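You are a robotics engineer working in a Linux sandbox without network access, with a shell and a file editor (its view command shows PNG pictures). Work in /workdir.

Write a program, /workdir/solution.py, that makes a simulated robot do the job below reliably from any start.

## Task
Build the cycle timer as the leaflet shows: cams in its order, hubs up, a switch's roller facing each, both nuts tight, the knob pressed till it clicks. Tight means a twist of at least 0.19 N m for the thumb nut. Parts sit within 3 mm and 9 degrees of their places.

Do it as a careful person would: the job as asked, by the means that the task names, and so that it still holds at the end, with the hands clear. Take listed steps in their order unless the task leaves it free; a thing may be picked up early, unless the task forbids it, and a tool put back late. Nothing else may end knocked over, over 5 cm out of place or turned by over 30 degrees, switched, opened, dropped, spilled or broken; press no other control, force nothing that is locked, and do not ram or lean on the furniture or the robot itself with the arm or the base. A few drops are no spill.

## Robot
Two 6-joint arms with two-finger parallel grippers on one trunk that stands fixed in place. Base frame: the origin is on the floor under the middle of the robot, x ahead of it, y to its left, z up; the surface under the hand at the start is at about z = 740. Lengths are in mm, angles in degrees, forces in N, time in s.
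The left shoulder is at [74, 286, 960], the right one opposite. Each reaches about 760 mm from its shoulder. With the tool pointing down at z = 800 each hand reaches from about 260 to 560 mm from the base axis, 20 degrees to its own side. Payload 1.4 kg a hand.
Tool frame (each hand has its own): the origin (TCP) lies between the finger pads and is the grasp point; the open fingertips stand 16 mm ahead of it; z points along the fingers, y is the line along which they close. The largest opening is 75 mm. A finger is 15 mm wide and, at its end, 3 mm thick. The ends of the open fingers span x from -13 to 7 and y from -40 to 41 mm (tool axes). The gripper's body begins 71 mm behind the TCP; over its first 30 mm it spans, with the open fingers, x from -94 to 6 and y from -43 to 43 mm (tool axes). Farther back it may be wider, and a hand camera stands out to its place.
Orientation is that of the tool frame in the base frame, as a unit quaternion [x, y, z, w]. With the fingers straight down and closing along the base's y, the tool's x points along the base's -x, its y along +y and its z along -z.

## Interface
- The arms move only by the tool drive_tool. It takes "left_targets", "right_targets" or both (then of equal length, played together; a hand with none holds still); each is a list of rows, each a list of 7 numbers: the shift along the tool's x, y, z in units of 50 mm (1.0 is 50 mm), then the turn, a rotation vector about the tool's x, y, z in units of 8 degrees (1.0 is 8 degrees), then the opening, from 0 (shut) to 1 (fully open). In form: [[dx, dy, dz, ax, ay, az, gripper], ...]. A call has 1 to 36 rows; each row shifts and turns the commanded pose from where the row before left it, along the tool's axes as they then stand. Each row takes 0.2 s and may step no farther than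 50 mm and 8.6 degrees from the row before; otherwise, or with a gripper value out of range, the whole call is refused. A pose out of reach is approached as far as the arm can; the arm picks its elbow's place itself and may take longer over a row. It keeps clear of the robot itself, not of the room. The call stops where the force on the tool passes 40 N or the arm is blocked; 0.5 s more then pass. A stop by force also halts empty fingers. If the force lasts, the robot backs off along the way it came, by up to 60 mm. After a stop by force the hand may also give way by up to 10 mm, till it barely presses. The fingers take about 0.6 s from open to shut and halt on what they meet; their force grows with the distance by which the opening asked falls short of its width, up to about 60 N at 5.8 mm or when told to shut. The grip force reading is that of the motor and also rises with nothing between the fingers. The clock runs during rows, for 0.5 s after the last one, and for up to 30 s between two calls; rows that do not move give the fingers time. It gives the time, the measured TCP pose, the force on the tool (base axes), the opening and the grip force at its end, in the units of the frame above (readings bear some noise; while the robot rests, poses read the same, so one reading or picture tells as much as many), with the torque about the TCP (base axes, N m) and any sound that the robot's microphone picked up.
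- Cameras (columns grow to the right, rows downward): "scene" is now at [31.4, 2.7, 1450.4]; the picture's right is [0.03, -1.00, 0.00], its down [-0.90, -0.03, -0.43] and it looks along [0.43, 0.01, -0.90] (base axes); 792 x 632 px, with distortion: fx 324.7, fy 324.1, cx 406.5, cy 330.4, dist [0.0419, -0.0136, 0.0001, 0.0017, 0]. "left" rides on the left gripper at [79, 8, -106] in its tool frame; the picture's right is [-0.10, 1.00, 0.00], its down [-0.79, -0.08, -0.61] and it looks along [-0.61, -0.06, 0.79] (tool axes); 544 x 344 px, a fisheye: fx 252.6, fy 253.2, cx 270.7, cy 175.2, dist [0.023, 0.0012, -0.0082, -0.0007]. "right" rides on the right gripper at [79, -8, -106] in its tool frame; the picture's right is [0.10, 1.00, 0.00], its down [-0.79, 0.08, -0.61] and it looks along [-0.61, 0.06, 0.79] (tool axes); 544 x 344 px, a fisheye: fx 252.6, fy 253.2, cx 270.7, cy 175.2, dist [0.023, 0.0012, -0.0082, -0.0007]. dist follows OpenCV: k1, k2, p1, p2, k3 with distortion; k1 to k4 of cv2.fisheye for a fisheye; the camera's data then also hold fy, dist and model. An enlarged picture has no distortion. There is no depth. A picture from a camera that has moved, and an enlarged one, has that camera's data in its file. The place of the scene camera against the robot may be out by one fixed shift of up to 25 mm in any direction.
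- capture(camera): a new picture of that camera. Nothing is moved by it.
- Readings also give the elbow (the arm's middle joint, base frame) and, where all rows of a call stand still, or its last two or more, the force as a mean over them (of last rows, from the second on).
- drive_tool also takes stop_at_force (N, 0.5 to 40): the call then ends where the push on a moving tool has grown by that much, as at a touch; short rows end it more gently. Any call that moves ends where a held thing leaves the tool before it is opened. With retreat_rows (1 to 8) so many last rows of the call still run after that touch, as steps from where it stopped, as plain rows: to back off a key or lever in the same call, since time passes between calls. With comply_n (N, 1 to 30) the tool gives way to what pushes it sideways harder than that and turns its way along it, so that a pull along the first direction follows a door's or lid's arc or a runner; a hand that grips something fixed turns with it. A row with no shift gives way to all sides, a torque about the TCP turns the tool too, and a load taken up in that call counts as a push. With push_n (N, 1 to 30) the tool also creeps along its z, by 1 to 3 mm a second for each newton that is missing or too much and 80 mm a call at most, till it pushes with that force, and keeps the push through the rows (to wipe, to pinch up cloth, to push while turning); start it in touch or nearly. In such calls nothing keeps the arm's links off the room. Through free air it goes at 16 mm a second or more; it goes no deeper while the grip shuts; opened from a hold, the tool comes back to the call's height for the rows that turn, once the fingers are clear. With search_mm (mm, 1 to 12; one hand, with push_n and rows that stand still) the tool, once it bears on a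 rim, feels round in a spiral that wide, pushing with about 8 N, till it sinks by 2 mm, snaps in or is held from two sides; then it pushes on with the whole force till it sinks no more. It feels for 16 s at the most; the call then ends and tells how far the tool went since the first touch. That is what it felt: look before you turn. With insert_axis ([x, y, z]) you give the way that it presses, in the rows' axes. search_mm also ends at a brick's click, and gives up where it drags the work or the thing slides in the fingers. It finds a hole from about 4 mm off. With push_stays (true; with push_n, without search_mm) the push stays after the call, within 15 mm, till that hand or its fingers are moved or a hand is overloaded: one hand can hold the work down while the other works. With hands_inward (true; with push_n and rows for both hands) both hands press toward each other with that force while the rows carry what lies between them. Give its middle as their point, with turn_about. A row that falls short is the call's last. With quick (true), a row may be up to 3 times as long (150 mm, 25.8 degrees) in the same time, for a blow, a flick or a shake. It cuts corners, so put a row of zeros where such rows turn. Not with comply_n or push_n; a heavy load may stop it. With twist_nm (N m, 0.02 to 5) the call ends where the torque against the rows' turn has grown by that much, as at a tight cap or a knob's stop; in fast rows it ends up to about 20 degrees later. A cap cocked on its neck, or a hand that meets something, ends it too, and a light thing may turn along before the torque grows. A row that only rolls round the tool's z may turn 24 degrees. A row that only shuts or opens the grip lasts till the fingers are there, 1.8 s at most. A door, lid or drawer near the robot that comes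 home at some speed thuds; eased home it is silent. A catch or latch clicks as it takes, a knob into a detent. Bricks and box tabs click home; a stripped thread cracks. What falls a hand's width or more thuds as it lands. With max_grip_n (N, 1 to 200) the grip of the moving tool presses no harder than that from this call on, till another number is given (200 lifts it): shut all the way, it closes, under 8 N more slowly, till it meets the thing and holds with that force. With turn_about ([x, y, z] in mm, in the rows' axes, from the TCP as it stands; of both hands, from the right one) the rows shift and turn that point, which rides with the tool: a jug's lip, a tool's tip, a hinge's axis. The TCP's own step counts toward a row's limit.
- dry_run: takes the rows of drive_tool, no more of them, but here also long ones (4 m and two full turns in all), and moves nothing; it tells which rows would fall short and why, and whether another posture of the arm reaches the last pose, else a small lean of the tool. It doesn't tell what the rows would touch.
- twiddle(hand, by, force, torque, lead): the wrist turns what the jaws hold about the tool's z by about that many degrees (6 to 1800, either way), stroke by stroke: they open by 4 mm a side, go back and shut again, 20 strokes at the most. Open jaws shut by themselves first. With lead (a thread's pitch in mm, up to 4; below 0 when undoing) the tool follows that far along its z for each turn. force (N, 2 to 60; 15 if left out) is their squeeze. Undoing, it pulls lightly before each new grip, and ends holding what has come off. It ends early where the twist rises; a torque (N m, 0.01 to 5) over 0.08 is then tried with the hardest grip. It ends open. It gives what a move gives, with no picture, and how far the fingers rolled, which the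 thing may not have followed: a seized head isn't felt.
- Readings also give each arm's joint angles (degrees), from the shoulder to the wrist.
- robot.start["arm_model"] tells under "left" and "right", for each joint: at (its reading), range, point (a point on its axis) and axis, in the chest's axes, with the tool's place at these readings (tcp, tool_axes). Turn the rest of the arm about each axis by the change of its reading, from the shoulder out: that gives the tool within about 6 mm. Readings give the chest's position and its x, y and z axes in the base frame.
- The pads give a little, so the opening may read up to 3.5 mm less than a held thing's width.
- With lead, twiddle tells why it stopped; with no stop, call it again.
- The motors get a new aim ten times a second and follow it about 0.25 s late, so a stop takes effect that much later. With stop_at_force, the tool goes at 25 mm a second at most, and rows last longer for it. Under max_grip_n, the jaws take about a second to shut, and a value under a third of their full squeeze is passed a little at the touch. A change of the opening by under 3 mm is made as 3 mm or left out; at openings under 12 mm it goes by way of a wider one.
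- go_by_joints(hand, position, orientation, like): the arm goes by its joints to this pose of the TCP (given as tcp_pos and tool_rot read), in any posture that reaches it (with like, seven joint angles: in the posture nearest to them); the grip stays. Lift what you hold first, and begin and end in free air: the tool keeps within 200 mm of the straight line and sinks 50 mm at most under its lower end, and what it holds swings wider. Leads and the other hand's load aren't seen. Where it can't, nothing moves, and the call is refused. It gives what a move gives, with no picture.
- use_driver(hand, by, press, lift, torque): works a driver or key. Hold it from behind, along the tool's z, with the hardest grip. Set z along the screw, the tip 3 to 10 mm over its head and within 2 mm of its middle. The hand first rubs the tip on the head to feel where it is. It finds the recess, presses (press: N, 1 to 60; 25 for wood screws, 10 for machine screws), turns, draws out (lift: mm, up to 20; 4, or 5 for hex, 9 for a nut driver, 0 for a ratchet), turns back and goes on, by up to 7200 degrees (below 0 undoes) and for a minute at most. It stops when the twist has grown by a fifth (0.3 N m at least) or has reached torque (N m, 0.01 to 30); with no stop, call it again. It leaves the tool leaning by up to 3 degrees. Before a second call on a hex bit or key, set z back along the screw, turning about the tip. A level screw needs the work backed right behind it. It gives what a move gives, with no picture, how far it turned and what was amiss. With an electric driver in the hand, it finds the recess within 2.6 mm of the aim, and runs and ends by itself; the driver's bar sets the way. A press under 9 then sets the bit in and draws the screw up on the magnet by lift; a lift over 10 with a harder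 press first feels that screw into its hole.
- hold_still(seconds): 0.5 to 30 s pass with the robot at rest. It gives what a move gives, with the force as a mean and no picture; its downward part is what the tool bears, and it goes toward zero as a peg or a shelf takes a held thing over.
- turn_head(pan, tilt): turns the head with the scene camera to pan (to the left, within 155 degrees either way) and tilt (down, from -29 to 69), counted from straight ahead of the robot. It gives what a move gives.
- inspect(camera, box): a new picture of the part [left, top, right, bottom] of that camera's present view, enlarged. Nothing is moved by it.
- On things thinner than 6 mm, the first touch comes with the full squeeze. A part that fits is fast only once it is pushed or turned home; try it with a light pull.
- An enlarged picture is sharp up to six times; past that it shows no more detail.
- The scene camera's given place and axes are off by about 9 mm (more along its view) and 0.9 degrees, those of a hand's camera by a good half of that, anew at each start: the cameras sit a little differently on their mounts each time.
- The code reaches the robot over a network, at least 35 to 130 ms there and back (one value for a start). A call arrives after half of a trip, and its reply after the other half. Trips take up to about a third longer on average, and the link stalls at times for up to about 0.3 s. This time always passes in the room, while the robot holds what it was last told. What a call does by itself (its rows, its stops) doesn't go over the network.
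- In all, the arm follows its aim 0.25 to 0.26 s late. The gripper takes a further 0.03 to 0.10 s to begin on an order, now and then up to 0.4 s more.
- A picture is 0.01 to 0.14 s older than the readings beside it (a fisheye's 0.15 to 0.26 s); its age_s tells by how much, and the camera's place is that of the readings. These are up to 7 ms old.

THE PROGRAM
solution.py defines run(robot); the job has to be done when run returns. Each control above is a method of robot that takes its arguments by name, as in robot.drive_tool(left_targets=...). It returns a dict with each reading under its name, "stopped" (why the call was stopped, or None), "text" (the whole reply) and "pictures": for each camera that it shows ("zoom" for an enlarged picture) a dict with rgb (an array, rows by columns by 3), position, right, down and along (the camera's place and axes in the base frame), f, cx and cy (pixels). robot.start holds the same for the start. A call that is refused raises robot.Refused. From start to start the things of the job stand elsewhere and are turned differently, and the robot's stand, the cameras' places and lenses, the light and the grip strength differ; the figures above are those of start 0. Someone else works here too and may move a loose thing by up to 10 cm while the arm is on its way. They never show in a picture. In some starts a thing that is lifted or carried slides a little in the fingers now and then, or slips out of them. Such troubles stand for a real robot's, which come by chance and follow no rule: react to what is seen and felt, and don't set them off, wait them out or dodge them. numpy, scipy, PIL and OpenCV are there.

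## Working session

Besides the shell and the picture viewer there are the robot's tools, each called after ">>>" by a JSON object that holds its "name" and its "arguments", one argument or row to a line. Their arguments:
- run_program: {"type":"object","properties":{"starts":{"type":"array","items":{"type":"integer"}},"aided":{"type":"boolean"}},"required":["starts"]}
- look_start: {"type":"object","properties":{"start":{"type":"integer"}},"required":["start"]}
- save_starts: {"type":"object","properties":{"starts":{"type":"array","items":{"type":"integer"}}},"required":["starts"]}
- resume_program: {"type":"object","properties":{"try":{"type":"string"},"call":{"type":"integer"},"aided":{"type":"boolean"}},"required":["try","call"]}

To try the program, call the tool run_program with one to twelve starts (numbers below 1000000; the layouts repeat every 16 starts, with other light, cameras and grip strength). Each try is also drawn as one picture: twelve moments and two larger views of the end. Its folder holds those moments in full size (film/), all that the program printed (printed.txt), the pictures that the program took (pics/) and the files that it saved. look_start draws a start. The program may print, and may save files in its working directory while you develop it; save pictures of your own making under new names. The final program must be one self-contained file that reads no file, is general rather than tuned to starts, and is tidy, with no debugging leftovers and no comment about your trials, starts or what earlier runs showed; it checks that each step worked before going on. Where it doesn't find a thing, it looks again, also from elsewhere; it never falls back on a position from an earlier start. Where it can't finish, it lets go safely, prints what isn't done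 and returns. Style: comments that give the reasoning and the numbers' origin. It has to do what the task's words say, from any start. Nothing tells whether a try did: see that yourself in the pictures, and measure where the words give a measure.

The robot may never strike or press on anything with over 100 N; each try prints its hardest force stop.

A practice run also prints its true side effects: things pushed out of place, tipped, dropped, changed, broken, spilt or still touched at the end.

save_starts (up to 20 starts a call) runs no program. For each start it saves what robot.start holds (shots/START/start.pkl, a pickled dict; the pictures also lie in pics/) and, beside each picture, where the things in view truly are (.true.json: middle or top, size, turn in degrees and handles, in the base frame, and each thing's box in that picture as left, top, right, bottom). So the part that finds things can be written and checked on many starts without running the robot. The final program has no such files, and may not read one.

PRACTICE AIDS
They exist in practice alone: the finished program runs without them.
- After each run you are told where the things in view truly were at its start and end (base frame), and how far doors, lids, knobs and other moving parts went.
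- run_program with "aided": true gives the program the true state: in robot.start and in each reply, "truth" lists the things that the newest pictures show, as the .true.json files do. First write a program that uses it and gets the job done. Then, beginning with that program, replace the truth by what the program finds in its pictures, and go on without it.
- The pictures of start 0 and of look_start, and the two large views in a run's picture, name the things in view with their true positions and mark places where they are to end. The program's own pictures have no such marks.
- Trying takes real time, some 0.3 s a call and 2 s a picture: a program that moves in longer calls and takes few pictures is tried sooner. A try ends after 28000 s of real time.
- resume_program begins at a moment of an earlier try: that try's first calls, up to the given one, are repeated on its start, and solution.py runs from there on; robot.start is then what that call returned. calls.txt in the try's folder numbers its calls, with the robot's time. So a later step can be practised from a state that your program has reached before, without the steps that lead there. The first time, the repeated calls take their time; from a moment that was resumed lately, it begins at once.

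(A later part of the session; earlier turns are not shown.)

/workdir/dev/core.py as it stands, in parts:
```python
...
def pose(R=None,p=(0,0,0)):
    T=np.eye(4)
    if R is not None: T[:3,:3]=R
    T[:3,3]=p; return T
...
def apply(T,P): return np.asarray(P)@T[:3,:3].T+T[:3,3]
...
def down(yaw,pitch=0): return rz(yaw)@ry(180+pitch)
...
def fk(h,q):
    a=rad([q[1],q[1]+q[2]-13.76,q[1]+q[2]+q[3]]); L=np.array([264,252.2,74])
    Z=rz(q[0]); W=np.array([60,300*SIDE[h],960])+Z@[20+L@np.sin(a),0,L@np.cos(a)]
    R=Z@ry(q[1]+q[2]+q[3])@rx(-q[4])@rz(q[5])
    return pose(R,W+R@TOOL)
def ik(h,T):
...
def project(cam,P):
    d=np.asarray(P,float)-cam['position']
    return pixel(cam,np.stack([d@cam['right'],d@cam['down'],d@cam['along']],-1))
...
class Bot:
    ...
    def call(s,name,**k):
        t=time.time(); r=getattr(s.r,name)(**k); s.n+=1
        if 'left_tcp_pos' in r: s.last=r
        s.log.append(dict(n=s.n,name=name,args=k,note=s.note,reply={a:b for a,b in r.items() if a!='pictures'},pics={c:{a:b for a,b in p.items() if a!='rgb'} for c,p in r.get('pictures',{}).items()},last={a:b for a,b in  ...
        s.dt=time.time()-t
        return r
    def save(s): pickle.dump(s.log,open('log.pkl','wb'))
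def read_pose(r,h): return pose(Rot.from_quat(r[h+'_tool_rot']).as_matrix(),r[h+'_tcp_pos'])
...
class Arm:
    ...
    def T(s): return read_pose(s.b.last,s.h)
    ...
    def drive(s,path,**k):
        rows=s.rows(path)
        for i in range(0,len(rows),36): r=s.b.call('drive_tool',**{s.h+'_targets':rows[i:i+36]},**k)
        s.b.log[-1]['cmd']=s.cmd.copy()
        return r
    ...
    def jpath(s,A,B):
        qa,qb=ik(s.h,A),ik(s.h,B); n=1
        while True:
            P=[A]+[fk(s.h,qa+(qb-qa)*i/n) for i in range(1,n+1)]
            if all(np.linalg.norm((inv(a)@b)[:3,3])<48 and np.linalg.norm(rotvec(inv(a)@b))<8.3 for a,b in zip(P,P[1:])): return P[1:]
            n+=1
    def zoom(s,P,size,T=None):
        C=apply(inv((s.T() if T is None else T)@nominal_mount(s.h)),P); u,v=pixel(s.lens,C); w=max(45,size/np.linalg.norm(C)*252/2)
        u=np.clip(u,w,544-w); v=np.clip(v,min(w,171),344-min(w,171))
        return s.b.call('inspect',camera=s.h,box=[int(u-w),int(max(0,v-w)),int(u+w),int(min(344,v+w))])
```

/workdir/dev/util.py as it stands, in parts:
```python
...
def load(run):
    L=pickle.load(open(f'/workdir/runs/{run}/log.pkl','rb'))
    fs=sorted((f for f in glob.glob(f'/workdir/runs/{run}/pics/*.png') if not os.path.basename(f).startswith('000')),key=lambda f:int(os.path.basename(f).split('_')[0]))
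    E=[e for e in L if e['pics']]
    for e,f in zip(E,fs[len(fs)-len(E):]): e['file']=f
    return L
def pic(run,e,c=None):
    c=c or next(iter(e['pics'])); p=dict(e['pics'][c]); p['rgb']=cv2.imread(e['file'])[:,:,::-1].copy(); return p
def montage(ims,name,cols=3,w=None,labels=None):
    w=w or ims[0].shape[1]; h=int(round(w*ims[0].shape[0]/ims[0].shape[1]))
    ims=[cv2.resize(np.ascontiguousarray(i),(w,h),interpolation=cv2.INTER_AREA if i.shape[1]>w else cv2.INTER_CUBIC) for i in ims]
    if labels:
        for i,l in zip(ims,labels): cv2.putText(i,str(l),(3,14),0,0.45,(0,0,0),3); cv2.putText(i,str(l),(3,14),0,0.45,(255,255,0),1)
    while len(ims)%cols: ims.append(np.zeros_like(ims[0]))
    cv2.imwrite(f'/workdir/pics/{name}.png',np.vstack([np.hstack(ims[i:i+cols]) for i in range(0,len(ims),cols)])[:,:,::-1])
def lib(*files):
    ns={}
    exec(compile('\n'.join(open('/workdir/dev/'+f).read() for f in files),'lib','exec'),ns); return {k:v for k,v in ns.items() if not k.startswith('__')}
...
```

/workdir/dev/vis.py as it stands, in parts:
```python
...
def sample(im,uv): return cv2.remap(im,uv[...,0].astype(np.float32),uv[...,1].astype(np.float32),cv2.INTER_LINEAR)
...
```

```bash
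cd /workdir; cat dev/vis.py; cat dev/shapes0.py; cat dev/util.py
```

```text
from scipy.spatial import ConvexHull
def ring(r,x=0.,y=0.,a0=0.,a1=360.,n=None):
    whole=a1-a0>=360
    n=n or max(3,int(round((a1-a0)/8)))
    a=rad(np.linspace(a0,a1,n,endpoint=not whole))
    return np.stack([x+r*np.cos(a),y+r*np.sin(a)],1)
def rect(x0,x1,y0,y1): return np.array([[x0,y0],[x1,y0],[x1,y1],[x0,y1]],float)
def level(xy,z): return np.c_[xy,np.full(len(xy),z)]
class Shape:
    def __init__(s,gap=1.2):
        s.gap=gap; s.P=np.zeros((0,3)); s.D=np.zeros((0,3)); s.W=np.zeros(0); s.solids=[]; s.limbs=[]; s.hulls=[]
    def edge(s,pts,closed=False,weight=1.,gap=None):
        pts=np.asarray(pts,float)
        if closed: pts=np.vstack([pts,pts[:1]])
        d=np.diff(pts,axis=0); l=np.linalg.norm(d,axis=1); c=np.r_[0,np.cumsum(l)]
        n=max(1,int(c[-1]/(gap or s.gap)+.37)); t=(np.arange(n)+.5)*c[-1]/n; i=np.searchsorted(c,t)-1
        s.P=np.vstack([s.P,pts[i]+d[i]*((t-c[i])/l[i])[:,None]]); s.D=np.vstack([s.D,d[i]/l[i,None]]); s.W=np.r_[s.W,np.full(n,weight)]
    def solid(s,pts):
        s.hulls.append(np.asarray(pts,float)); s.solids.append(np.unique(ConvexHull(pts).equations.round(5),axis=0))
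    def block(s,xy,z0,z1,weight=1.,foot=.5):
        s.edge(level(xy,z1),True,weight)
        if foot:
            s.edge(level(xy,z0),True,weight*foot)
            for p in xy: s.edge([[*p,z0],[*p,z1]],weight=weight*foot)
        s.solid(np.vstack([level(xy,z0),level(xy,z1)]))
    def limb(s,x,y,r,z0,z1,a0=0.,a1=360.,weight=1.):
        n=max(1,int((z1-z0)/s.gap+.37)); s.limbs.append((x,y,r,z0+(np.arange(n)+.5)*(z1-z0)/n,a0,a1,weight))
    def rod(s,x,y,r,z0,z1,top=1.,foot=.5,side=1.):
        if top: s.edge(level(ring(r,x,y),z1),True,top,gap=min(s.gap,r/2))
        if foot: s.edge(level(ring(r,x,y),z0),True,foot,gap=min(s.gap,r/2))
        if side: s.limb(x,y,r,z0,z1,weight=side)
        c=ring(r,x,y,n=24 if r>8 else 10); s.solid(np.vstack([level(c,z0),level(c,z1)]))
    def samples(s,eye):
        P,D,W=[s.P],[s.D],[s.W]
        for x,y,r,z,a0,a1,w in s.limbs:
            d=np.hypot(eye[0]-x,eye[1]-y)
            if d<1.5*r: continue
            for sign in (1,-1):
                a=np.arctan2(eye[1]-y,eye[0]-x)+sign*np.arccos(r/d)
                if (deg(a)-a0)%360<=a1-a0:
                    P.append(np.stack([np.full(len(z),x+r*np.cos(a)),np.full(len(z),y+r*np.sin(a)),z],1)); D.append(np.tile([0,0,1.],(len(z),1))); W.append(np.full(len(z),w))
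        return np.vstack(P),np.vstack(D),np.concatenate(W)
    def hides(s,P,eye,grow=-.12):
        out=np.zeros(len(P),bool); P=P.astype(np.float32)
        for E in s.solids:
            E=E.astype(np.float32)
            a=P@E[:,:3].T+(E[:,3]-grow); b=(E[:,:3]@eye+E[:,3]-grow).astype(np.float32)
            t=a/(a-b+1e-9)
            enter=np.where(a>0,np.where(b<0,t,2),0).max(1); leave=np.where((a<=0)&(b>0),t,1).min(1)
            out|=enter<leave
        return out
class View:
    def __init__(s,cam):
        s.cam=cam; s.rgb=cam['rgb']; s.h,s.w=s.rgb.shape[:2]; s.f=cam['f']; s.tensors={}
    def tensor(s,blur):
        if blur not in s.tensors: s.tensors[blur]=edge_tensor(s.rgb,blur)
        return s.tensors[blur]
    def inside(s,uv,m=3): return (uv[...,0]>m)&(uv[...,0]<s.w-1-m)&(uv[...,1]>m)&(uv[...,1]<s.h-1-m)
def edge_tensor(rgb,blur):
    im=cv2.GaussianBlur(rgb.astype(np.float32),(0,0),blur)
    light=cv2.GaussianBlur(im.max(2),(0,0),3*blur)+40
    gx=cv2.Sobel(im,cv2.CV_32F,1,0,ksize=3); gy=cv2.Sobel(im,cv2.CV_32F,0,1,ksize=3)
    k=(np.hypot(blur,1.)*2.5/8/light)**2
    return np.stack([(gx*gx).sum(2)*k,(gx*gy).sum(2)*k,(gy*gy).sum(2)*k],2)
def sample(im,uv): return cv2.remap(im,uv[...,0].astype(np.float32),uv[...,1].astype(np.float32),cv2.INTER_LINEAR)
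def along(J,n):
    nx,ny=n[...,0],n[...,1]
    return J[...,0]*nx*nx+2*J[...,1]*nx*ny+J[...,2]*ny*ny
def visible(shape,T,view,others=()):
    eye=inv(T)[:3,3]; P,D,W=shape.samples(eye); C=apply(T,P)
    k=(C[:,2]>10)&view.inside(pixel(view.cam,C)); P,D,W=P[k],D[k],W[k]
    k=~shape.hides(P,eye); P,D,W=P[k],D[k],W[k]
    for o,To,grow in others:
        X=inv(To); k=~o.hides(apply(X@T,P),X[:3,3],grow); P,D,W=P[k],D[k],W[k]
    return P,D,W
def normals(view,T,P,D):
    C=apply(T,P); uv=pixel(view.cam,C); t=pixel(view.cam,C+.1*D@T[:3,:3].T)-uv; l=np.linalg.norm(t,axis=1)+1e-9
    return C,uv,np.stack([t[:,1],-t[:,0]],1)/l[:,None],np.clip(l*C[:,2]/view.f/.1,0,1)
def nearest_edges(view,uv,n,sigma):
    blur=1. if sigma<3.5 else 2.
    step=blur*.5; m=int(np.ceil(2.5*sigma/step))+1; o=np.arange(-m,m+1)*step
    J=sample(view.tensor(blur),uv[:,None]+o[None,:,None]*n[:,None]); g2=np.maximum(along(J,n[:,None]),1e-12); g=np.sqrt(g2)
    strong=(g2/(g2+FAINT**2)*(g2/(J[...,0]+J[...,2]+1e-9))**3*g**.25)[:,1:-1]
    peak=(g[:,1:-1]>=g[:,:-2])&(g[:,1:-1]>g[:,2:]); i=np.argmax(strong*peak*np.exp(-.5*(o[1:-1]/sigma)**2),1); k=np.arange(len(uv))
    a,b,c=g[k,i],g[k,i+1],g[k,i+2]
    return o[i+1]+step*np.clip(.5*(a-c)/np.minimum(a-2*b+c,-1e-9),-1,1),strong[k,i]*peak[k,i]
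FAINT=.06
class Fit: pass
def jacobian(view,T,P,n):
    uv=pixel(view.cam,apply(T,P)); J=np.empty((len(P),6))
    for i in range(6):
        d=np.zeros(6); d[i]=.01; J[:,i]=((pixel(view.cam,apply(T@twist(d),P))-uv)*n).sum(1)/.01
    return J
def twist(d): return pose(rotmat(d[3:]),d[:3])
def untwist(T): return np.r_[T[:3,3],rotvec(T)]
def fit(shape,T,view,others=(),prior=(10,10,10,3,3,10),reach=2.,T0=None):
    """T: shape in camera; reach in mm."""
    T0=T if T0 is None else T0; I0=np.diag(1/np.square(prior))
    sig=max(1.,reach*view.f/np.linalg.norm(T[:3,3])/2); sigs=[]
    while sig>1.2: sigs.append(sig); sig*=.7
    out=Fit(); out.T=T; out.score=0.; out.info=I0; out.count=0
    for it,sig in enumerate(sigs+[1.2,1.,1.]):
        if it%3==0: P,D,W=visible(shape,T,view,others)
        if len(P)<20: return out
        C,uv,n,l=normals(view,T,P,D); r,g=nearest_edges(view,uv,n,sig); J=jacobian(view,T,P,n); w0=W*l*g; e=untwist(inv(T)@T0); d=np.zeros(6)
        for _ in range(5):
            w=w0/(1+((r-J@d)/(.6*sig))**2)**2/(4*sig**2)
            H=J.T@(J*w[:,None]); d=np.linalg.solve(H+I0,J.T@(w*r)+I0@e)
        T=T@twist(d)
    res=r-J@d
    out.T=T; out.info=H; out.count=len(P); out.score=float((W*l*np.minimum(g/.5,1)*np.exp(-.5*(res/.9)**2)).sum()/(W*l).sum())
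    out.P,out.target,out.n,out.w,out.res=P,uv+r[:,None]*n,n,w,res
    return out
def rectify(view,T,z,half,res):
    g=np.arange(-int(half*res),int(half*res)+1)/res; X,Y=np.meshgrid(g,g)
    uv=pixel(view.cam,apply(T,np.stack([X,Y,np.full_like(X,z)],-1)))
    shrink=view.f/np.linalg.norm(T[:3,3])/res
    im=cv2.GaussianBlur(view.rgb,(0,0),.4*shrink) if shrink>1.3 else view.rgb
    return sample(im,uv),view.inside(uv,3+2*shrink)
def edge_field(im,ok,blur=1.,spread=1.):
    J=edge_tensor(im,blur); t=J[...,0]+J[...,2]
    F=np.stack([J[...,0]-J[...,2],2*J[...,1]],2)/(t+(1.5*FAINT)**2)[...,None]*ok[...,None]
    return cv2.GaussianBlur(F.astype(np.float32),(0,0),spread)
def stencil(shape,eye,yaw,res,thin=1):
    R=rz(yaw); e=R.T@eye; P,D,W=[a[::thin] for a in shape.samples(e)]; k=~shape.hides(P,e); P,D,W=P[k]@R.T,D[k]@R.T,W[k]
    drop=lambda Q:(eye+(Q-eye)*((shape.top-eye[2])/(Q[:,2]-eye[2]))[:,None])[:,:2]
    a=drop(P); t=(drop(P+.1*D)-a)/.1; l=np.linalg.norm(t,axis=1); W=W*np.minimum(l,1); th=2*np.arctan2(t[:,0],-t[:,1])
    m=int(np.ceil(np.abs(a).max()*res)); ij=np.round(a*res).astype(int)+m; K=np.zeros((2*m+1,2*m+1,2),np.float32)
    np.add.at(K,(ij[:,1],ij[:,0]),np.stack([np.cos(th),np.sin(th)],1)*(W/W.sum())[:,None])
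    return K
def candidates(shape,T,view,radius,yaws,res=1.5,count=4,thin=1):
    """T: the shape's expected place in the camera."""
    eye=inv(T)[:3,3]; K=[stencil(shape,eye,y,res,thin) for y in yaws]; r=int(radius*res); m=max(len(k) for k in K)//2
    F=edge_field(*rectify(view,T,shape.top,(r+m+.5)/res,res)); found=[]
    for y,k in zip(yaws,K):
        c=m-len(k)//2; S=cv2.matchTemplate(F[c:len(F)-c,c:len(F)-c],k,cv2.TM_CCORR)
        _,best,_,(i,j)=cv2.minMaxLoc(S); found.append((best,(i-r)/res,(j-r)/res,y))
    out=[]
    for c in sorted(found,reverse=True):
        if len(out)<count and all(abs(wrap(c[3]-o[3]))>15 or np.hypot(c[1]-o[1],c[2]-o[2])>4 for o in out): out.append(c)
    return [(s,T@pose(rz(y),[x,yy,0])) for s,x,yy,y in out]
FRAME=dict(hx=82.,hy=42.,post=68.,post_r=5.45,post_h=64.6,stud_r=3.,stud_h=78.2,sx=-20.2,sr=5.05,sflat=2.66,sh=84.,st=88.8,str_=2.78,px=27.,py=11.,pr=1.9,ph=60.,scx=73.05,scy=33.05,scr=4.23,kx=6.,ky=33.,kr=4.45,kh=7.33,ax0=-18.,ay0=29.6,ax1=1.,ay1=32.35,aw=2.1,ah=5.5)
def frame_shape(p=FRAME):
    s=Shape(2.); g=lambda *k:[p[i] for i in k]
    s.block(rect(-p['hx'],p['hx'],-p['hy'],p['hy']),-30,0,foot=0)
    for k in (-1,1):
        s.rod(k*p['post'],0,p['post_r'],0,p['post_h'])
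        s.rod(k*p['post'],0,p['stud_r'],p['post_h'],p['stud_h'],top=.5,foot=0)
        s.rod(p['px'],k*p['py'],p['pr'],0,p['ph'],top=0,foot=0)
        for j in (-1,1): s.edge(level(ring(p['scr'],j*p['scx'],k*p['scy']),.3),True,.5)
    a=deg(np.arccos(p['sflat']/p['sr'])); D=ring(p['sr'],p['sx'],0,a,360-a,10)
    s.limb(p['sx'],0,p['sr'],0,p['sh'],a,360-a)
    for c in (D[0],D[-1]): s.edge([[*c,0],[*c,p['sh']]],weight=.7)
    s.solid(np.vstack([level(D,0),level(D,p['sh']),level(ring(p['str_'],p['sx'],n=8),p['st'])]))
    s.edge(level(ring(p['str_'],p['sx']),p['st']),True,.5,gap=1.5)
    s.rod(p['kx'],p['ky'],p['kr'],0,p['kh'])
    s.block(np.array([[p['ax0'],p['ay0']-p['aw']],[p['ax1'],p['ay1']-p['aw']],[p['ax1'],p['ay1']+p['aw']],[p['ax0'],p['ay0']+p['aw']]]),1,p['ah'],foot=0)
    return s
LOBES={'blue':((0,60),(180,240)),'green':((60,150),(240,300)),'yellow':((150,180),(300,360)),'red':((0,150),(180,330)),'white':((30,60),(120,150),(210,300))}
PART=dict(r0=18.5,r1=22.,ramp0=4.,ramp1=6.,a0=0.,a1=0.,disc=8.,hub=10.,cam_h=11.,dr=5.6,dflat=2.9,
  w0=23.3,w1=25.,wph=6.,wpk=4.,wh=8.,dial=26.,dial_h=8.,
  spx=9.,spy=18.,sph=8.,hole=2.5,hy=11.,
  swx=9.,swy=18.,swh=11.,shole=2.5,tx=18.,tw=3.,tz=6.,ty=11.,rx=-21.,ry=-6.,rr=2.7,rz=9.,rz0=2.,lx0=-9.5,ly0=15.,lx1=-19.,ly1=-4.,lz=8.5,
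  plx=78.,ply=17.,plh=3.,phole=3.6,shaft_hole=6.,shx=-20.,php=68.,
  nut=12.3,nut_h=17.,nut_z=6.,nut_hole=3.,knob=13.,knob_h=22.,knob_top=11.5,knob_ch=1.5)
def d_hole(s,p,z):
    a=deg(np.arccos(p['dflat']/p['dr'])); D=level(ring(p['dr'],0,0,a,360-a,9),z)
    k=len(s.P); s.edge(D,gap=.8); s.edge(D[[-1,0]],gap=.5); s.key=(s.P[k:].copy(),s.D[k:].copy())
def cam_shape(colour,p=PART):
    s=Shape(); L=LOBES[colour]; out=[]; h=p['disc']
    for (a,b),(c,_) in zip(L,L[1:]+((L[0][0]+360,0),)):
        lobe=np.vstack([ring(p['r0'],a0=a+p['a0'],a1=a+1,n=1),ring(p['r1'],a0=a+p['ramp0'],a1=b-p['ramp1'],n=(b-a)//5),ring(p['r0'],a0=b+p['a1'],a1=b+1,n=1)])
        out+=[lobe,ring(p['r0'],a0=b,a1=c,n=(c-b)//5+1)[1:-1]]
        s.solid(np.vstack([level(lobe,0),level(lobe,h)]))
        s.limb(0,0,p['r1'],0,h,a+5,b-5); s.limb(0,0,p['r0'],0,h,b,c)
        for q in lobe[[1,-2]]: s.edge([[*q,0],[*q,h]],weight=.7)
    out=np.vstack(out); s.edge(level(out,h),True); s.edge(level(out,0),True,.6); s.outline=out
    s.rod(0,0,p['r0'],0,h,0,0,0); s.rod(0,0,p['hub'],h,p['cam_h'],1,.5,0); d_hole(s,p,p['cam_h']); s.top=h
    return s
def ratchet_shape(p=PART):
    s=Shape(.9); out=np.vstack([np.vstack([ring(p['w0'],a0=a+p['wph'],a1=a+20,n=1),ring(p['w1'],a0=a+p['wph']+p['wpk'],a1=a+20,n=1)]) for a in range(0,360,10)])
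    s.edge(level(out,p['wh']),True); s.edge(level(out,0),True,.6); s.rod(0,0,p['w0']+.6,0,p['wh'],0,0,0); d_hole(s,p,p['wh']); s.top=p['wh']; s.outline=out
    return s
def dial_shape(p=PART):
    s=Shape(); s.rod(0,0,p['dial'],0,p['dial_h']); d_hole(s,p,p['dial_h']); s.top=p['dial_h']
    return s
def spacer_shape(p=PART):
    s=Shape(); s.block(rect(-p['spx'],p['spx'],-p['spy'],p['spy']),0,p['sph'],foot=.6); s.top=p['sph']
    for k in (-1,1): s.edge(level(ring(p['hole'],0,k*p['hy']),p['sph']),True,gap=.8)
    return s
def switch_shape(p=PART):
    s=Shape(); s.block(rect(-p['swx'],p['swx'],-p['swy'],p['swy']),0,p['swh'],foot=.6); s.top=p['swh']
    for k in (-1,1): s.edge(level(ring(p['shole'],0,k*p['hy']),p['swh']),True,gap=.8)
    for y in (-p['ty'],0,p['ty']):
        t=rect(p['swx'],p['tx'],y-p['tw'],y+p['tw']); s.edge(level(t,p['tz'])); s.solid(np.vstack([level(t,p['tz']),level(t,p['tz']-.8)]))
    s.rod(p['rx'],p['ry'],p['rr'],p['rz0'],p['rz'],1,.7,1)
    l=np.array([[p['lx0'],p['ly0']],[p['lx1'],p['ly1']]]); s.edge(level(l,p['lz']),weight=.3)
    s.solid(np.vstack([level(l+[d,0],z) for d in (-.4,.4) for z in (2.5,p['lz'])]))
    return s
def plate_shape(p=PART):
    s=Shape(2.); s.block(rect(-p['plx'],p['plx'],-p['ply'],p['ply']),0,p['plh'],foot=.6); s.top=p['plh']
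    for x,r in ((-p['php'],p['phole']),(p['php'],p['phole']),(p['shx'],p['shaft_hole'])): s.edge(level(ring(r,x),p['plh']),True,gap=.8)
    return s
def nut_shape(p=PART):
    s=Shape(1.); s.rod(0,0,p['nut'],p['nut_z'],p['nut_h'],1,.7); s.edge(level(ring(p['nut_hole']),p['nut_h']),True,gap=.6); s.top=p['nut_h']
    return s
def knob_shape(p=PART):
    s=Shape(1.); s.rod(0,0,p['knob'],0,p['knob_h']-p['knob_ch'],1,.7); s.edge(level(ring(p['knob_top']),p['knob_h']),True,.7); s.top=p['knob_h']
    return s
MAKE={**{c+' cam':(lambda p,c=c:cam_shape(c,p)) for c in LOBES},'ratchet wheel':ratchet_shape,'cycle dial':dial_shape,'switch spacer':spacer_shape,'micro switch':switch_shape,'top plate':plate_shape,'thumb nut':nut_shape,'knob':knob_shape}
import sys; sys.path.insert(0,'/workdir/dev')
import pickle, numpy as np, cv2, glob, os
def load(run):
    L=pickle.load(open(f'/workdir/runs/{run}/log.pkl','rb'))
    fs=sorted((f for f in glob.glob(f'/workdir/runs/{run}/pics/*.png') if not os.path.basename(f).startswith('000')),key=lambda f:int(os.path.basename(f).split('_')[0]))
    E=[e for e in L if e['pics']]
    for e,f in zip(E,fs[len(fs)-len(E):]): e['file']=f
    return L
def pic(run,e,c=None):
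    c=c or next(iter(e['pics'])); p=dict(e['pics'][c]); p['rgb']=cv2.imread(e['file'])[:,:,::-1].copy(); return p
def montage(ims,name,cols=3,w=None,labels=None):
    w=w or ims[0].shape[1]; h=int(round(w*ims[0].shape[0]/ims[0].shape[1]))
    ims=[cv2.resize(np.ascontiguousarray(i),(w,h),interpolation=cv2.INTER_AREA if i.shape[1]>w else cv2.INTER_CUBIC) for i in ims]
    if labels:
        for i,l in zip(ims,labels): cv2.putText(i,str(l),(3,14),0,0.45,(0,0,0),3); cv2.putText(i,str(l),(3,14),0,0.45,(255,255,0),1)
    while len(ims)%cols: ims.append(np.zeros_like(ims[0]))
    cv2.imwrite(f'/workdir/pics/{name}.png',np.vstack([np.hstack(ims[i:i+cols]) for i in range(0,len(ims),cols)])[:,:,::-1])
def lib(*files):
    ns={}
    exec(compile('\n'.join(open('/workdir/dev/'+f).read() for f in files),'lib','exec'),ns); return {k:v for k,v in ns.items() if not k.startswith('__')}
def overlay(G,view,shape,T,others=(),scale=1,col=(255,0,255),im=None):
    im=cv2.resize(view.rgb,None,fx=scale,fy=scale,interpolation=cv2.INTER_CUBIC) if im is None else im
    P,D,W=G['visible'](shape,T,view,others); uv=(G['pixel'](view.cam,G['apply'](T,P))+.5)*scale-.5
    for u,v in uv: cv2.circle(im,(int(u*16),int(v*16)),12,col,-1,cv2.LINE_AA,4)
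    return im
def bundle(G,make,p,free,items,rounds=4,reach=1.,prior=(5,5,5,2,2,3),verbose=True):
    """items: list of [view,T,others]; refines p[free] in place"""
    from scipy.spatial import cKDTree
    for it in range(rounds):
        S=make(p); Sp=[make({**p,k:p[k]+1e-3}) for k in free]; H=np.eye(len(free))*.5; g=np.zeros(len(free)); sc=[]
        for item in items:
            v,T,others=item[:3]
            f=G['fit'](S,T,v,others,prior=item[3] if len(item)>3 else prior,reach=reach,T0=item[4] if len(item)>4 else None); item[1]=f.T; sc.append(f.score)
            if f.count<20: continue
            eye=G['inv'](f.T)[:3,3]; A=S.samples(eye)[0]; idx=cKDTree(A).query(f.P)[1]
            uv=G['pixel'](v.cam,G['apply'](f.T,A[idx])); K=np.zeros((len(idx),len(free)))
            for j,s in enumerate(Sp):
                B=s.samples(eye)[0]
                if len(B)==len(A): K[:,j]=((G['pixel'](v.cam,G['apply'](f.T,B[idx]))-uv)*f.n).sum(1)/1e-3
            J=G['jacobian'](v,f.T,f.P,f.n); w=f.w; r=f.res
            JJ=J.T@(J*w[:,None])+np.diag(1/np.square(item[3] if len(item)>3 else prior)); JK=J.T@(K*w[:,None])
            H+=K.T@(K*w[:,None])-JK.T@np.linalg.solve(JJ,JK); g+=K.T@(w*r)
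        d=np.linalg.solve(H,g)*1.5
        for k,x in zip(free,d): p[k]+=float(x)
    if verbose: print('score %.3f (min %.2f)'%(np.mean(sc),min(sc)),' '.join('%s=%.2f'%(k,p[k]) for k in free))
    return sc
```

View /workdir/start0/pics/000_scene.png

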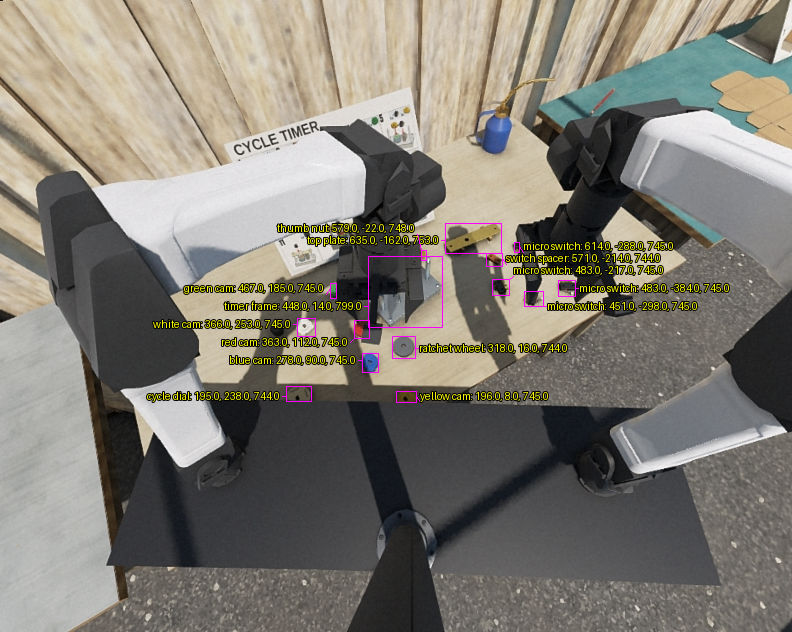

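```bash
cd /workdir; ls pics | head -50; ls runs; cat dev/e3.py; cat dev/e4.py; cat dev/t4.py; ls shots/0 shots/0/pics; python -c "
import json;d=json.load(open('shots/0/pics/000_scene.true.json'));print(json.dumps(d)[:2500])"
```

```text
a.png
b.png
c1.png
c2.png
d1.png
d2.png
m0.png
m1.png
m2.png
m3.png
002_start1
003_start1
004_start1
005_start1
005_start2
006_start1
006_start6
007_start16
007_start17
007_start18
007_start19
007_start20
007_start21
007_start22
007_start23
008_start24
008_start25
008_start26
008_start27
008_start28
008_start29
008_start30
008_start31
def run(robot):
    b = Bot(robot); t0=time.time()
    try: go(b)
    finally:
        b.save(); print('real',t0%10000,time.time()%10000)
def go(b):
    things=b.r.start['truth']; T={t['name']:t for t in things}
    L=Arm(b,'left'); R=Arm(b,'right')
    park={h:pose(down(60*SIDE[h]),[200,560*SIDE[h],1000]) for h in SIDE}
    R.drive(R.jpath(R.cmd,park['right']))
    F=np.array(T['timer frame']['centre']); F[2]=790
    rng=np.random.default_rng(int(F[0]))
    def tour(A,n):
        k=0
        for _ in range(4000):
            yaw=rng.uniform(-130,130)+ (-20 if A.h=='left' else 45); pitch=rng.choice([0,0,0,rng.uniform(-25,20)])
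            X=pose(down(yaw,pitch)@rx(rng.choice([0,0,rng.uniform(-15,15)])),F+[*rng.uniform(-50,50,2),rng.uniform(110,150)])
            q=ik(A.h,X)
            if not feasible(q,3): continue
            C=apply(inv(X@nominal_mount(A.h)),F); u,v=pixel(A.lens,C)
            if not 75<v<125: continue
            if k and abs(q[5]-A.q()[5])>100: continue
            P=A.jpath(A.cmd,X)
            if min(p[2,3] for p in P)<895: continue
            A.drive(P+[X]); b.note='frame'; A.zoom(F,200); b.note=None
            k+=1
            if k==n: break
        print(A.h,'frame views',k)
    def visit(A,c,size,note,yaws=(0,)):
        c=np.array(c,float); az=deg(np.arctan2(c[1]-300*SIDE[A.h],c[0]-60))
        for y in yaws:
            for pitch in (0,-10,-20,-30,-40):
                Rm=rz(az)@ry(180+pitch)@rz(y); X=pose(Rm,c+[0,0,45]); up=pose(Rm,c+[0,0,160])
                if feasible(ik(A.h,X)) and feasible(ik(A.h,up)): break
            else: continue
            A.drive(A.jpath(A.cmd,up)+A.line(up,X)+[X]); b.note=note; A.zoom(c,size); b.note=None
            A.drive(A.line(X,up))
    tour(L,16)
    for t in things:
        if t['centre'][1]>180 and np.hypot(*(np.array(t['centre'])-F)[:2])>125: visit(L,t['centre'],80,t['name'])
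    L.drive(L.jpath(L.cmd,park['left']))
    for t in things:
        if t['centre'][1]<=180 and np.hypot(*(np.array(t['centre'])-F)[:2])>125: visit(R,t['centre'],190 if 'plate' in t['name'] else 80,t['name'])
    R.drive(R.jpath(R.cmd,park['right']))
def run(robot):
    b = Bot(robot); t0=time.time()
    try: go(b)
    finally:
        b.save(); print('real %.0f %.0f'%(t0%10000,time.time()%10000))
def go(b):
    A={h:Arm(b,h) for h in SIDE}; rows={}
    for h,a in A.items():
        rows[h]=a.rows(a.jpath(a.cmd,fk(h,[95*SIDE[h],-10,100,80,0,0])))
    n=max(map(len,rows.values()))+1
    b.call('drive_tool',**{h+'_targets':r+[[0,0,0,0,0,0,1]]*(n-len(r)) for h,r in rows.items()})
    b.note='wide'; cam=b.call('capture',camera='scene')['pictures']['scene']
    b.note='tile'
    for x0,x1 in ((130,490),(430,830)):
        for y0,y1 in ((-500,-70),(-130,300),(240,670)):
            uv=project(cam,[[x,y,745] for x in (x0,x1) for y in (y0,y1)])
            lo=np.maximum(uv.min(0),0); hi=np.minimum(uv.max(0),[792,632])
            b.call('inspect',camera='scene',box=[int(v) for v in (*lo,*hi)])
    # leaflet: behind the frame
    F=next(t for t in b.r.start['truth'] if t['name']=='timer frame')['centre']
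    g=cv2.cvtColor(cam['rgb'],cv2.COLOR_RGB2GRAY).astype(np.float32)
    e=cv2.GaussianBlur(np.abs(cv2.Laplacian(cv2.GaussianBlur(g,(0,0),.8),-1)),(0,0),30); e[330:]=0; e[:,:230]=0; e[:,570:]=0
    v,u=np.unravel_index(np.argmax(e),e.shape); w=cam['f']*.36
    b.note='leaflet'; b.call('inspect',camera='scene',box=[int(u-w),int(max(0,v-.8*w)),int(u+w),int(v+.8*w)])
from util import *
G=lib('core.py','vis.py','shapes0.py'); globals().update(G)
CAL={'006_start1':([0.34,-0.82+.15,1.04,-1.12,-1.42,3.79],[4.94,-5.44,12.04,-.16,-.01,.16])}
def rectify(p,T,z,half=30,res=8):
    g=(np.arange(2*half*res)+.5)/res-half; X,Y=np.meshgrid(g,-g); uv=pixel(p,apply(T,np.stack([X,Y,np.full_like(X,z)],-1)))
    return sample(p['rgb'],uv)
ims=[];keep=[]
for r in ('006_start1','006_start6'):
  L=load(r); things=L[0]['reply'].get('truth') or next(e['reply']['truth'] for e in L if e['reply'].get('truth'))
  for e in L:
    if not e['note'] or e['note']=='frame': continue
    h=e['args']['camera']; X=read_pose(e['last'],h); p=pic(r,e); v=View(p)
    c=[t for t in e['reply']['truth'] if t['name']==e['note']]
    if not c: print('none',e['note']); continue
    t=min(c,key=lambda t:np.linalg.norm(np.array(t['centre'])-X[:3,3])); W=pose(rz(t['yaw']),[*t['centre'][:2],740])
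    cam=campose(p)
    if h=='left' and r in CAL: cam=fk(h,ik(h,X)+CAL[r][0])@inv(X)@cam@twist(CAL[r][1])
    keep.append((r,e,inv(cam)@W,t))
    if h=='left' and r in CAL or e['note'] in('green cam','micro switch') and r in CAL and e['n']<62:
        im=rectify(p,inv(cam)@W,8,32,6)
        for k in range(-30,31,10): cv2.line(im,(192+6*k,186),(192+6*k,198),(255,0,255)); cv2.line(im,(186,192+6*k),(198,192+6*k),(255,0,255))
        ims.append(im)
pickle.dump(keep,open('parts.pkl','wb'))
montage(ims,'c1',3)
shots/0:
pics
start.pkl

shots/0/pics:
000_left.json
000_left.png
000_left.true.json
000_right.json
000_right.png
000_right.true.json
000_scene.json
000_scene.png
000_scene.true.json
{"time_s": 0.0, "things": [{"name": "timer frame", "centre": [448.0, 14.0, 799.0], "size": [164.0, 84.0, 118.0], "yaw": 131.0, "tilt": 0, "foot_top_z": [740.0, 858.0], "box": [368, 256, 442, 327]}, {"name": "ratchet wheel", "centre": [318.0, 16.0, 744.0], "size": [50.0, 50.0, 8.0], "yaw": -158.0, "tilt": 0, "foot_top_z": [740.0, 748.0], "box": [392, 336, 415, 358]}, {"name": "switch spacer", "centre": [571.0, -214.0, 744.0], "size": [18.0, 36.0, 8.0], "yaw": 139.0, "tilt": 0, "foot_top_z": [740.0, 748.0], "box": [486, 253, 502, 266]}, {"name": "blue cam", "centre": [278.0, 90.0, 745.0], "size": [44.0, 37.0, 11.0], "yaw": -17.0, "tilt": 0, "foot_top_z": [740.0, 751.0], "box": [362, 353, 378, 372]}, {"name": "micro switch", "centre": [483.0, -384.0, 745.0], "size": [42.0, 36.0, 11.0], "yaw": 2.0, "tilt": 0, "foot_top_z": [740.0, 751.0], "box": [558, 280, 575, 296]}, {"name": "green cam", "centre": [467.0, 185.0, 745.0], "size": [37.0, 44.0, 11.0], "yaw": 134.0, "tilt": 0, "foot_top_z": [740.0, 751.0], "box": [330, 283, 336, 298]}, {"name": "micro switch", "centre": [648.0, -400.0, 745.0], "size":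 [42.0, 36.0, 11.0], "yaw": -89.0, "tilt": 0, "foot_top_z": [740.0, 751.0]}, {"name": "yellow cam", "centre": [196.0, 8.0, 745.0], "size": [44.0, 37.0, 11.0], "yaw": -48.0, "tilt": 0, "foot_top_z": [740.0, 751.0], "box": [396, 391, 416, 402]}, {"name": "micro switch", "centre": [483.0, -217.0, 745.0], "size": [42.0, 36.0, 11.0], "yaw": -71.0, "tilt": 0, "foot_top_z": [740.0, 751.0], "box": [492, 279, 509, 295]}, {"name": "red cam", "centre": [363.0, 112.0, 745.0], "size": [44.0, 44.0, 11.0], "yaw": 26.0, "tilt": 0, "foot_top_z": [740.0, 751.0], "box": [354, 320, 369, 338]}, {"name": "micro switch", "centre": [451.0, -298.0, 745.0], "size": [42.0, 36.0, 11.0], "yaw": 66.0, "tilt": 0, "foot_top_z": [740.0, 751.0], "box": [524, 291, 543, 306]}, {"name": "white cam", "centre": [366.0, 253.0, 745.0], "size": [37.0, 40.0, 11.0], "yaw": 134.0, "tilt": 0, "foot_top_z": [740.0, 751.0], "box": [297, 318, 315, 336]}, {"name": "micro switch", "centre": [614.0, -288.0, 745.0], "size": [42.0, 36.0, 11.0], "yaw": 174.0, "tilt": 0, "foot_top_z": [740.0, 751.0], "box": [514, 242, 519, 252]}, {"name": "top plate", "centre": [635.0, -162.0, 753.0], "size": [156.0, 34.0, 3.0], "yaw": -63.0, "tilt": 0, "foot_top_z": [752.0, 755.0], "box": [445, 223, 501, 253]}, {"name": "cycle dial", "centre": [195.0, 238.0, 744.0], "size": [52.0, 52.0, 8.0], "yaw": -60.0, "tilt": 0, "foot_top_z": [740.0
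```

```bash
cd /workdir; cat > dev/e5.py <<'EOF'
def run(robot):
    b = Bot(robot); t0=time.time()
    try: go(b)
    finally:
        b.save(); print('real %.0f'%(time.time()-t0))
def go(b):
    L=Arm(b,'left'); R=Arm(b,'right'); rng=np.random.default_rng(0)
    R.drive(R.jpath(R.cmd,fk('right',[-95,-10,100,80,0,0])))
    eye=np.array(b.r.start['pictures']['scene']['position'])
    for g in (1,.75,.5,.25,0):
        L.g=g; L.drive([L.cmd]*4); b.note=('own',g); b.call('capture',camera='left'); L.zoom(L.T()[:3,3],125 if g>.6 else 80); b.note=None
    for axis,sg in ((1,1),(1,-1),(0,1),(0,-1)):
        best=None
        for _ in range(20000):
            q=rng.uniform([-70,-40,40,-80,-80,-110],[10,50,140,80,80,110]); X=fk('left',q); p=X[:3,3]
            if not(250<p[0]<450 and -100<p[1]<200 and 1000<p[2]<1180): continue
            d=p-eye; d/=np.linalg.norm(d); s=sg*X[:3,axis]@d
            if best is None or s>best[0]: best=(s,X,q)
        print(axis,sg,best[0],best[2])
        if best[0]<.95: continue
        P=L.jpath(L.cmd,best[1]); print(min(p[2,3] for p in P)); L.drive(P)
        for g in (1,.45):
            L.g=g; L.drive([L.cmd]*4); cam=b.call('capture',camera='scene')['pictures']['scene']
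            u,v=project(cam,apply(L.T(),[-15,0,-55])); w=cam['f']*150/np.linalg.norm(L.T()[:3,3]-eye)
            b.note=('side',axis,sg,g); b.call('inspect',camera='scene',box=[int(u-w),int(v-.8*w),int(u+w),int(v+.8*w)]); b.note=None
EOF
cat > dev/e6.py <<'EOF'
def run(robot):
    b = Bot(robot); t0=time.time()
    try: go(b)
    finally:
        b.save(); print('real %.0f'%(time.time()-t0))
def go(b):
    L=Arm(b,'left'); rng=np.random.default_rng(0); h='left'; out=[]
    for base in (pose(down(-20),[450,200,930]),pose(down(10),[330,330,900])):
        q0=ik(h,base); L.drive(L.jpath(L.cmd,base))
        for mode in ('fast','slow','small','dither'):
            for k in range(10):
                q=q0+rng.uniform(-1,1,6); s=rng.choice([-1,1],6)
                amp={'fast':[-2.2,0],'slow':[-2.2,-1.5,-.9,-.4,0],'small':[-1.4,-1.4,0],'dither':[-1.5,1.2,-1,.8,-.65,.5,-.35,.2,0]}[mode]
                P=[]; c=L.cmd
                for a in amp: P+=L.jpath(c,fk(h,q+a*s)); c=P[-1]
                L.drive(P); e=L.q()-q; t=b.last['time']
                if k==0: b.call('hold_still',seconds=.5); print(mode,'creep',L.q()-q-e)
                out.append((mode,q,s,e))
    pickle.dump(out,open('settle.pkl','wb'))
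EOF
cat > dev/e56.py <<'EOF'
EOF
cat dev/core.py dev/e5.py > solution.py
```

```text
(no output)
```

>>> {"name": "run_program", "arguments": {
  "starts": [1]
}}

```text
start 1: the program ran to its end; ended at 40 s after 37 calls; force stops 0; side effects: none; picture: runs/009_start1/film.png
truly, at the start (base frame, mm): timer frame middle [456.0, 196.0, 799.0], turned -179.0 degrees; ratchet wheel middle [299.0, 306.0, 744.0], turned -43.0 degrees; switch spacer middle [302.0, 186.0, 744.0], turned -39.0 degrees; blue cam middle [530.0, 443.0, 745.0], turned -15.0 degrees; micro switch middle [465.0, -183.0, 745.0], turned -3.0 degrees; green cam middle [507.0, 31.0, 745.0], turned -60.0 degrees; micro switch middle [315.0, -242.0, 745.0], turned -28.0 degrees; yellow cam middle [429.0, 405.0, 745.0], turned -96.0 degrees; micro switch middle [322.0, -143.0, 745.0], turned 10.0 degrees; red cam middle [384.0, 308.0, 745.0], turned 65.0 degrees; micro switch middle [381.0, -77.0, 745.0], turned 134.0 degrees; white cam middle [539.0, 322.0, 745.0], turned 51.0 degrees; micro switch middle [401.0, 25.0, 745.0], turned -44.0 degrees; top plate middle [588.0, -55.0, 753.0], turned -82.0 degrees; cycle dial middle [363.0, 473.0, 744.0], turned -91.0 degrees; thumb nut middle [606.0, 77.0, 748.0], turned -70.0 degrees
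truly, at the end (base frame, mm): timer frame middle [456.0, 196.0, 799.0], turned -179.0 degrees; ratchet wheel middle [299.0, 306.0, 744.0], turned -43.0 degrees; switch spacer middle [302.0, 186.0, 744.0], turned -39.0 degrees; blue cam middle [530.0, 443.0, 745.0], turned -15.0 degrees; micro switch middle [465.0, -183.0, 745.0], turned -3.0 degrees; green cam middle [507.0, 31.0, 745.0], turned -60.0 degrees; micro switch middle [315.0, -242.0, 745.0], turned -28.0 degrees; yellow cam middle [429.0, 405.0, 745.0], turned -96.0 degrees; micro switch middle [322.0, -143.0, 745.0], turned 10.0 degrees; red cam middle [384.0, 308.0, 745.0], turned 65.0 degrees; micro switch middle [381.0, -77.0, 745.0], turned 134.0 degrees; white cam middle [539.0, 322.0, 745.0], turned 51.0 degrees; micro switch middle [401.0, 25.0, 745.0], turned -44.0 degrees; top plate middle [588.0, -55.0, 753.0], turned -82.0 degrees; cycle dial middle [363.0, 473.0, 744.0], turned -91.0 degrees; thumb nut middle [606.0, 77.0, 748.0], turned -70.0 degrees
1 1 0.9977418281520143 [ -9.51 -22.83 135.37 -34.69 -63.51 -58.52]
968.3592200246561
1 -1 0.9213080516505456 [-33.3   19.56 128.19 -78.53 -74.41  89.52]
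0 1 0.9998260181861268 [-21.68  -6.41 130.96 -23.33 -70.28  51.84]
1074.5488667850625
0 -1 0.9994787041270279 [-36.31  27.62  82.95  49.86 -79.85 -76.01]
1049.9428355226528
real 68
```

```bash
cd /workdir; cat dev/core.py dev/e6.py > solution.py; cd dev; cat > t6.py <<'EOF'
from util import *
G=lib('core.py','vis.py','shapes0.py'); globals().update(G)
r='009_start1'; L=load(r); ims=[]; own=[]
for e in L:
    if not e['note'] or not e['pics']: continue
    p=pic(r,e); X=read_pose(e['last'],'left')
    if e['note'][0]=='own':
        if e['name']=='inspect': own.append(p['rgb'])
        print(e['note'],e['last']['left_width']); continue
    ax=e['note'][1]
    res=3; a=np.arange(-140*res,110*res)/res; z=np.arange(-190*res,40*res)/res; A,Z=np.meshgrid(a,z)
    P=np.stack([A,0*A,Z],-1) if ax==1 else np.stack([0*A,A,Z],-1)
    im=sample(p['rgb'],project(p,apply(X,P)))
    im=(255*(im/255.)**.55).astype(np.uint8)
    for k in range(-140,110,20):
        for j in range(-180,40,20): cv2.circle(im,((k+140)*res,(j+190)*res),3 if k==0 or j==0 else 1,(255,0,0),-1)
    ims.append(im)
montage([ims[i] for i in (0,2,3,5)],'a',2,w=700); montage([(255*(i/255.)**.6).astype(np.uint8) for i in own],'b',3,w=480)
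EOF
python t6.py
```

```text
('own', 1) 75.0
('own', 1) 75.0
('own', 0.75) 56.1
('own', 0.75) 56.1
('own', 0.5) 38.1
('own', 0.5) 38.1
('own', 0.25) 18.9
('own', 0.25) 18.9
('own', 0) 0.0
('own', 0) 0.0
```

>>> {"name": "run_program", "arguments": {
  "starts": [1]
}}

```text
start 1: the program ran to its end; ended at 138 s after 90 calls; force stops 0; side effects: none; picture: runs/010_start1/film.png
truly, at the start (base frame, mm): timer frame middle [456.0, 196.0, 799.0], turned -179.0 degrees; ratchet wheel middle [299.0, 306.0, 744.0], turned -43.0 degrees; switch spacer middle [302.0, 186.0, 744.0], turned -39.0 degrees; blue cam middle [530.0, 443.0, 745.0], turned -15.0 degrees; micro switch middle [465.0, -183.0, 745.0], turned -3.0 degrees; green cam middle [507.0, 31.0, 745.0], turned -60.0 degrees; micro switch middle [315.0, -242.0, 745.0], turned -28.0 degrees; yellow cam middle [429.0, 405.0, 745.0], turned -96.0 degrees; micro switch middle [322.0, -143.0, 745.0], turned 10.0 degrees; red cam middle [384.0, 308.0, 745.0], turned 65.0 degrees; micro switch middle [381.0, -77.0, 745.0], turned 134.0 degrees; white cam middle [539.0, 322.0, 745.0], turned 51.0 degrees; micro switch middle [401.0, 25.0, 745.0], turned -44.0 degrees; top plate middle [588.0, -55.0, 753.0], turned -82.0 degrees; cycle dial middle [363.0, 473.0, 744.0], turned -91.0 degrees; thumb nut middle [606.0, 77.0, 748.0], turned -70.0 degrees
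truly, at the end (base frame, mm): timer frame middle [456.0, 196.0, 799.0], turned -179.0 degrees; ratchet wheel middle [299.0, 306.0, 744.0], turned -43.0 degrees; switch spacer middle [302.0, 186.0, 744.0], turned -39.0 degrees; blue cam middle [530.0, 443.0, 745.0], turned -15.0 degrees; micro switch middle [465.0, -183.0, 745.0], turned -3.0 degrees; green cam middle [507.0, 31.0, 745.0], turned -60.0 degrees; micro switch middle [315.0, -242.0, 745.0], turned -28.0 degrees; yellow cam middle [429.0, 405.0, 745.0], turned -96.0 degrees; micro switch middle [322.0, -143.0, 745.0], turned 10.0 degrees; red cam middle [384.0, 308.0, 745.0], turned 65.0 degrees; micro switch middle [381.0, -77.0, 745.0], turned 134.0 degrees; white cam middle [539.0, 322.0, 745.0], turned 51.0 degrees; micro switch middle [401.0, 25.0, 745.0], turned -44.0 degrees; top plate middle [588.0, -55.0, 753.0], turned -82.0 degrees; cycle dial middle [363.0, 473.0, 744.0], turned -91.0 degrees; thumb nut middle [606.0, 77.0, 748.0], turned -70.0 degrees
fast creep [-0.   -0.03  0.08 -0.04  0.   -0.  ]
slow creep [ 0.   -0.    0.03 -0.02  0.    0.  ]
small creep [ 0.04 -0.13  0.17 -0.17 -0.1   0.04]
dither creep [-0.01  0.01 -0.01  0.01 -0.   -0.01]
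fast creep [-0.02  0.02 -0.02  0.   -0.   -0.02]
slow creep [0. 0. 0. 0. 0. 0.]
small creep [-0.    0.05 -0.04 -0.01 -0.   -0.  ]
dither creep [ 0.02  0.03 -0.06  0.03 -0.11  0.02]
real 152
```

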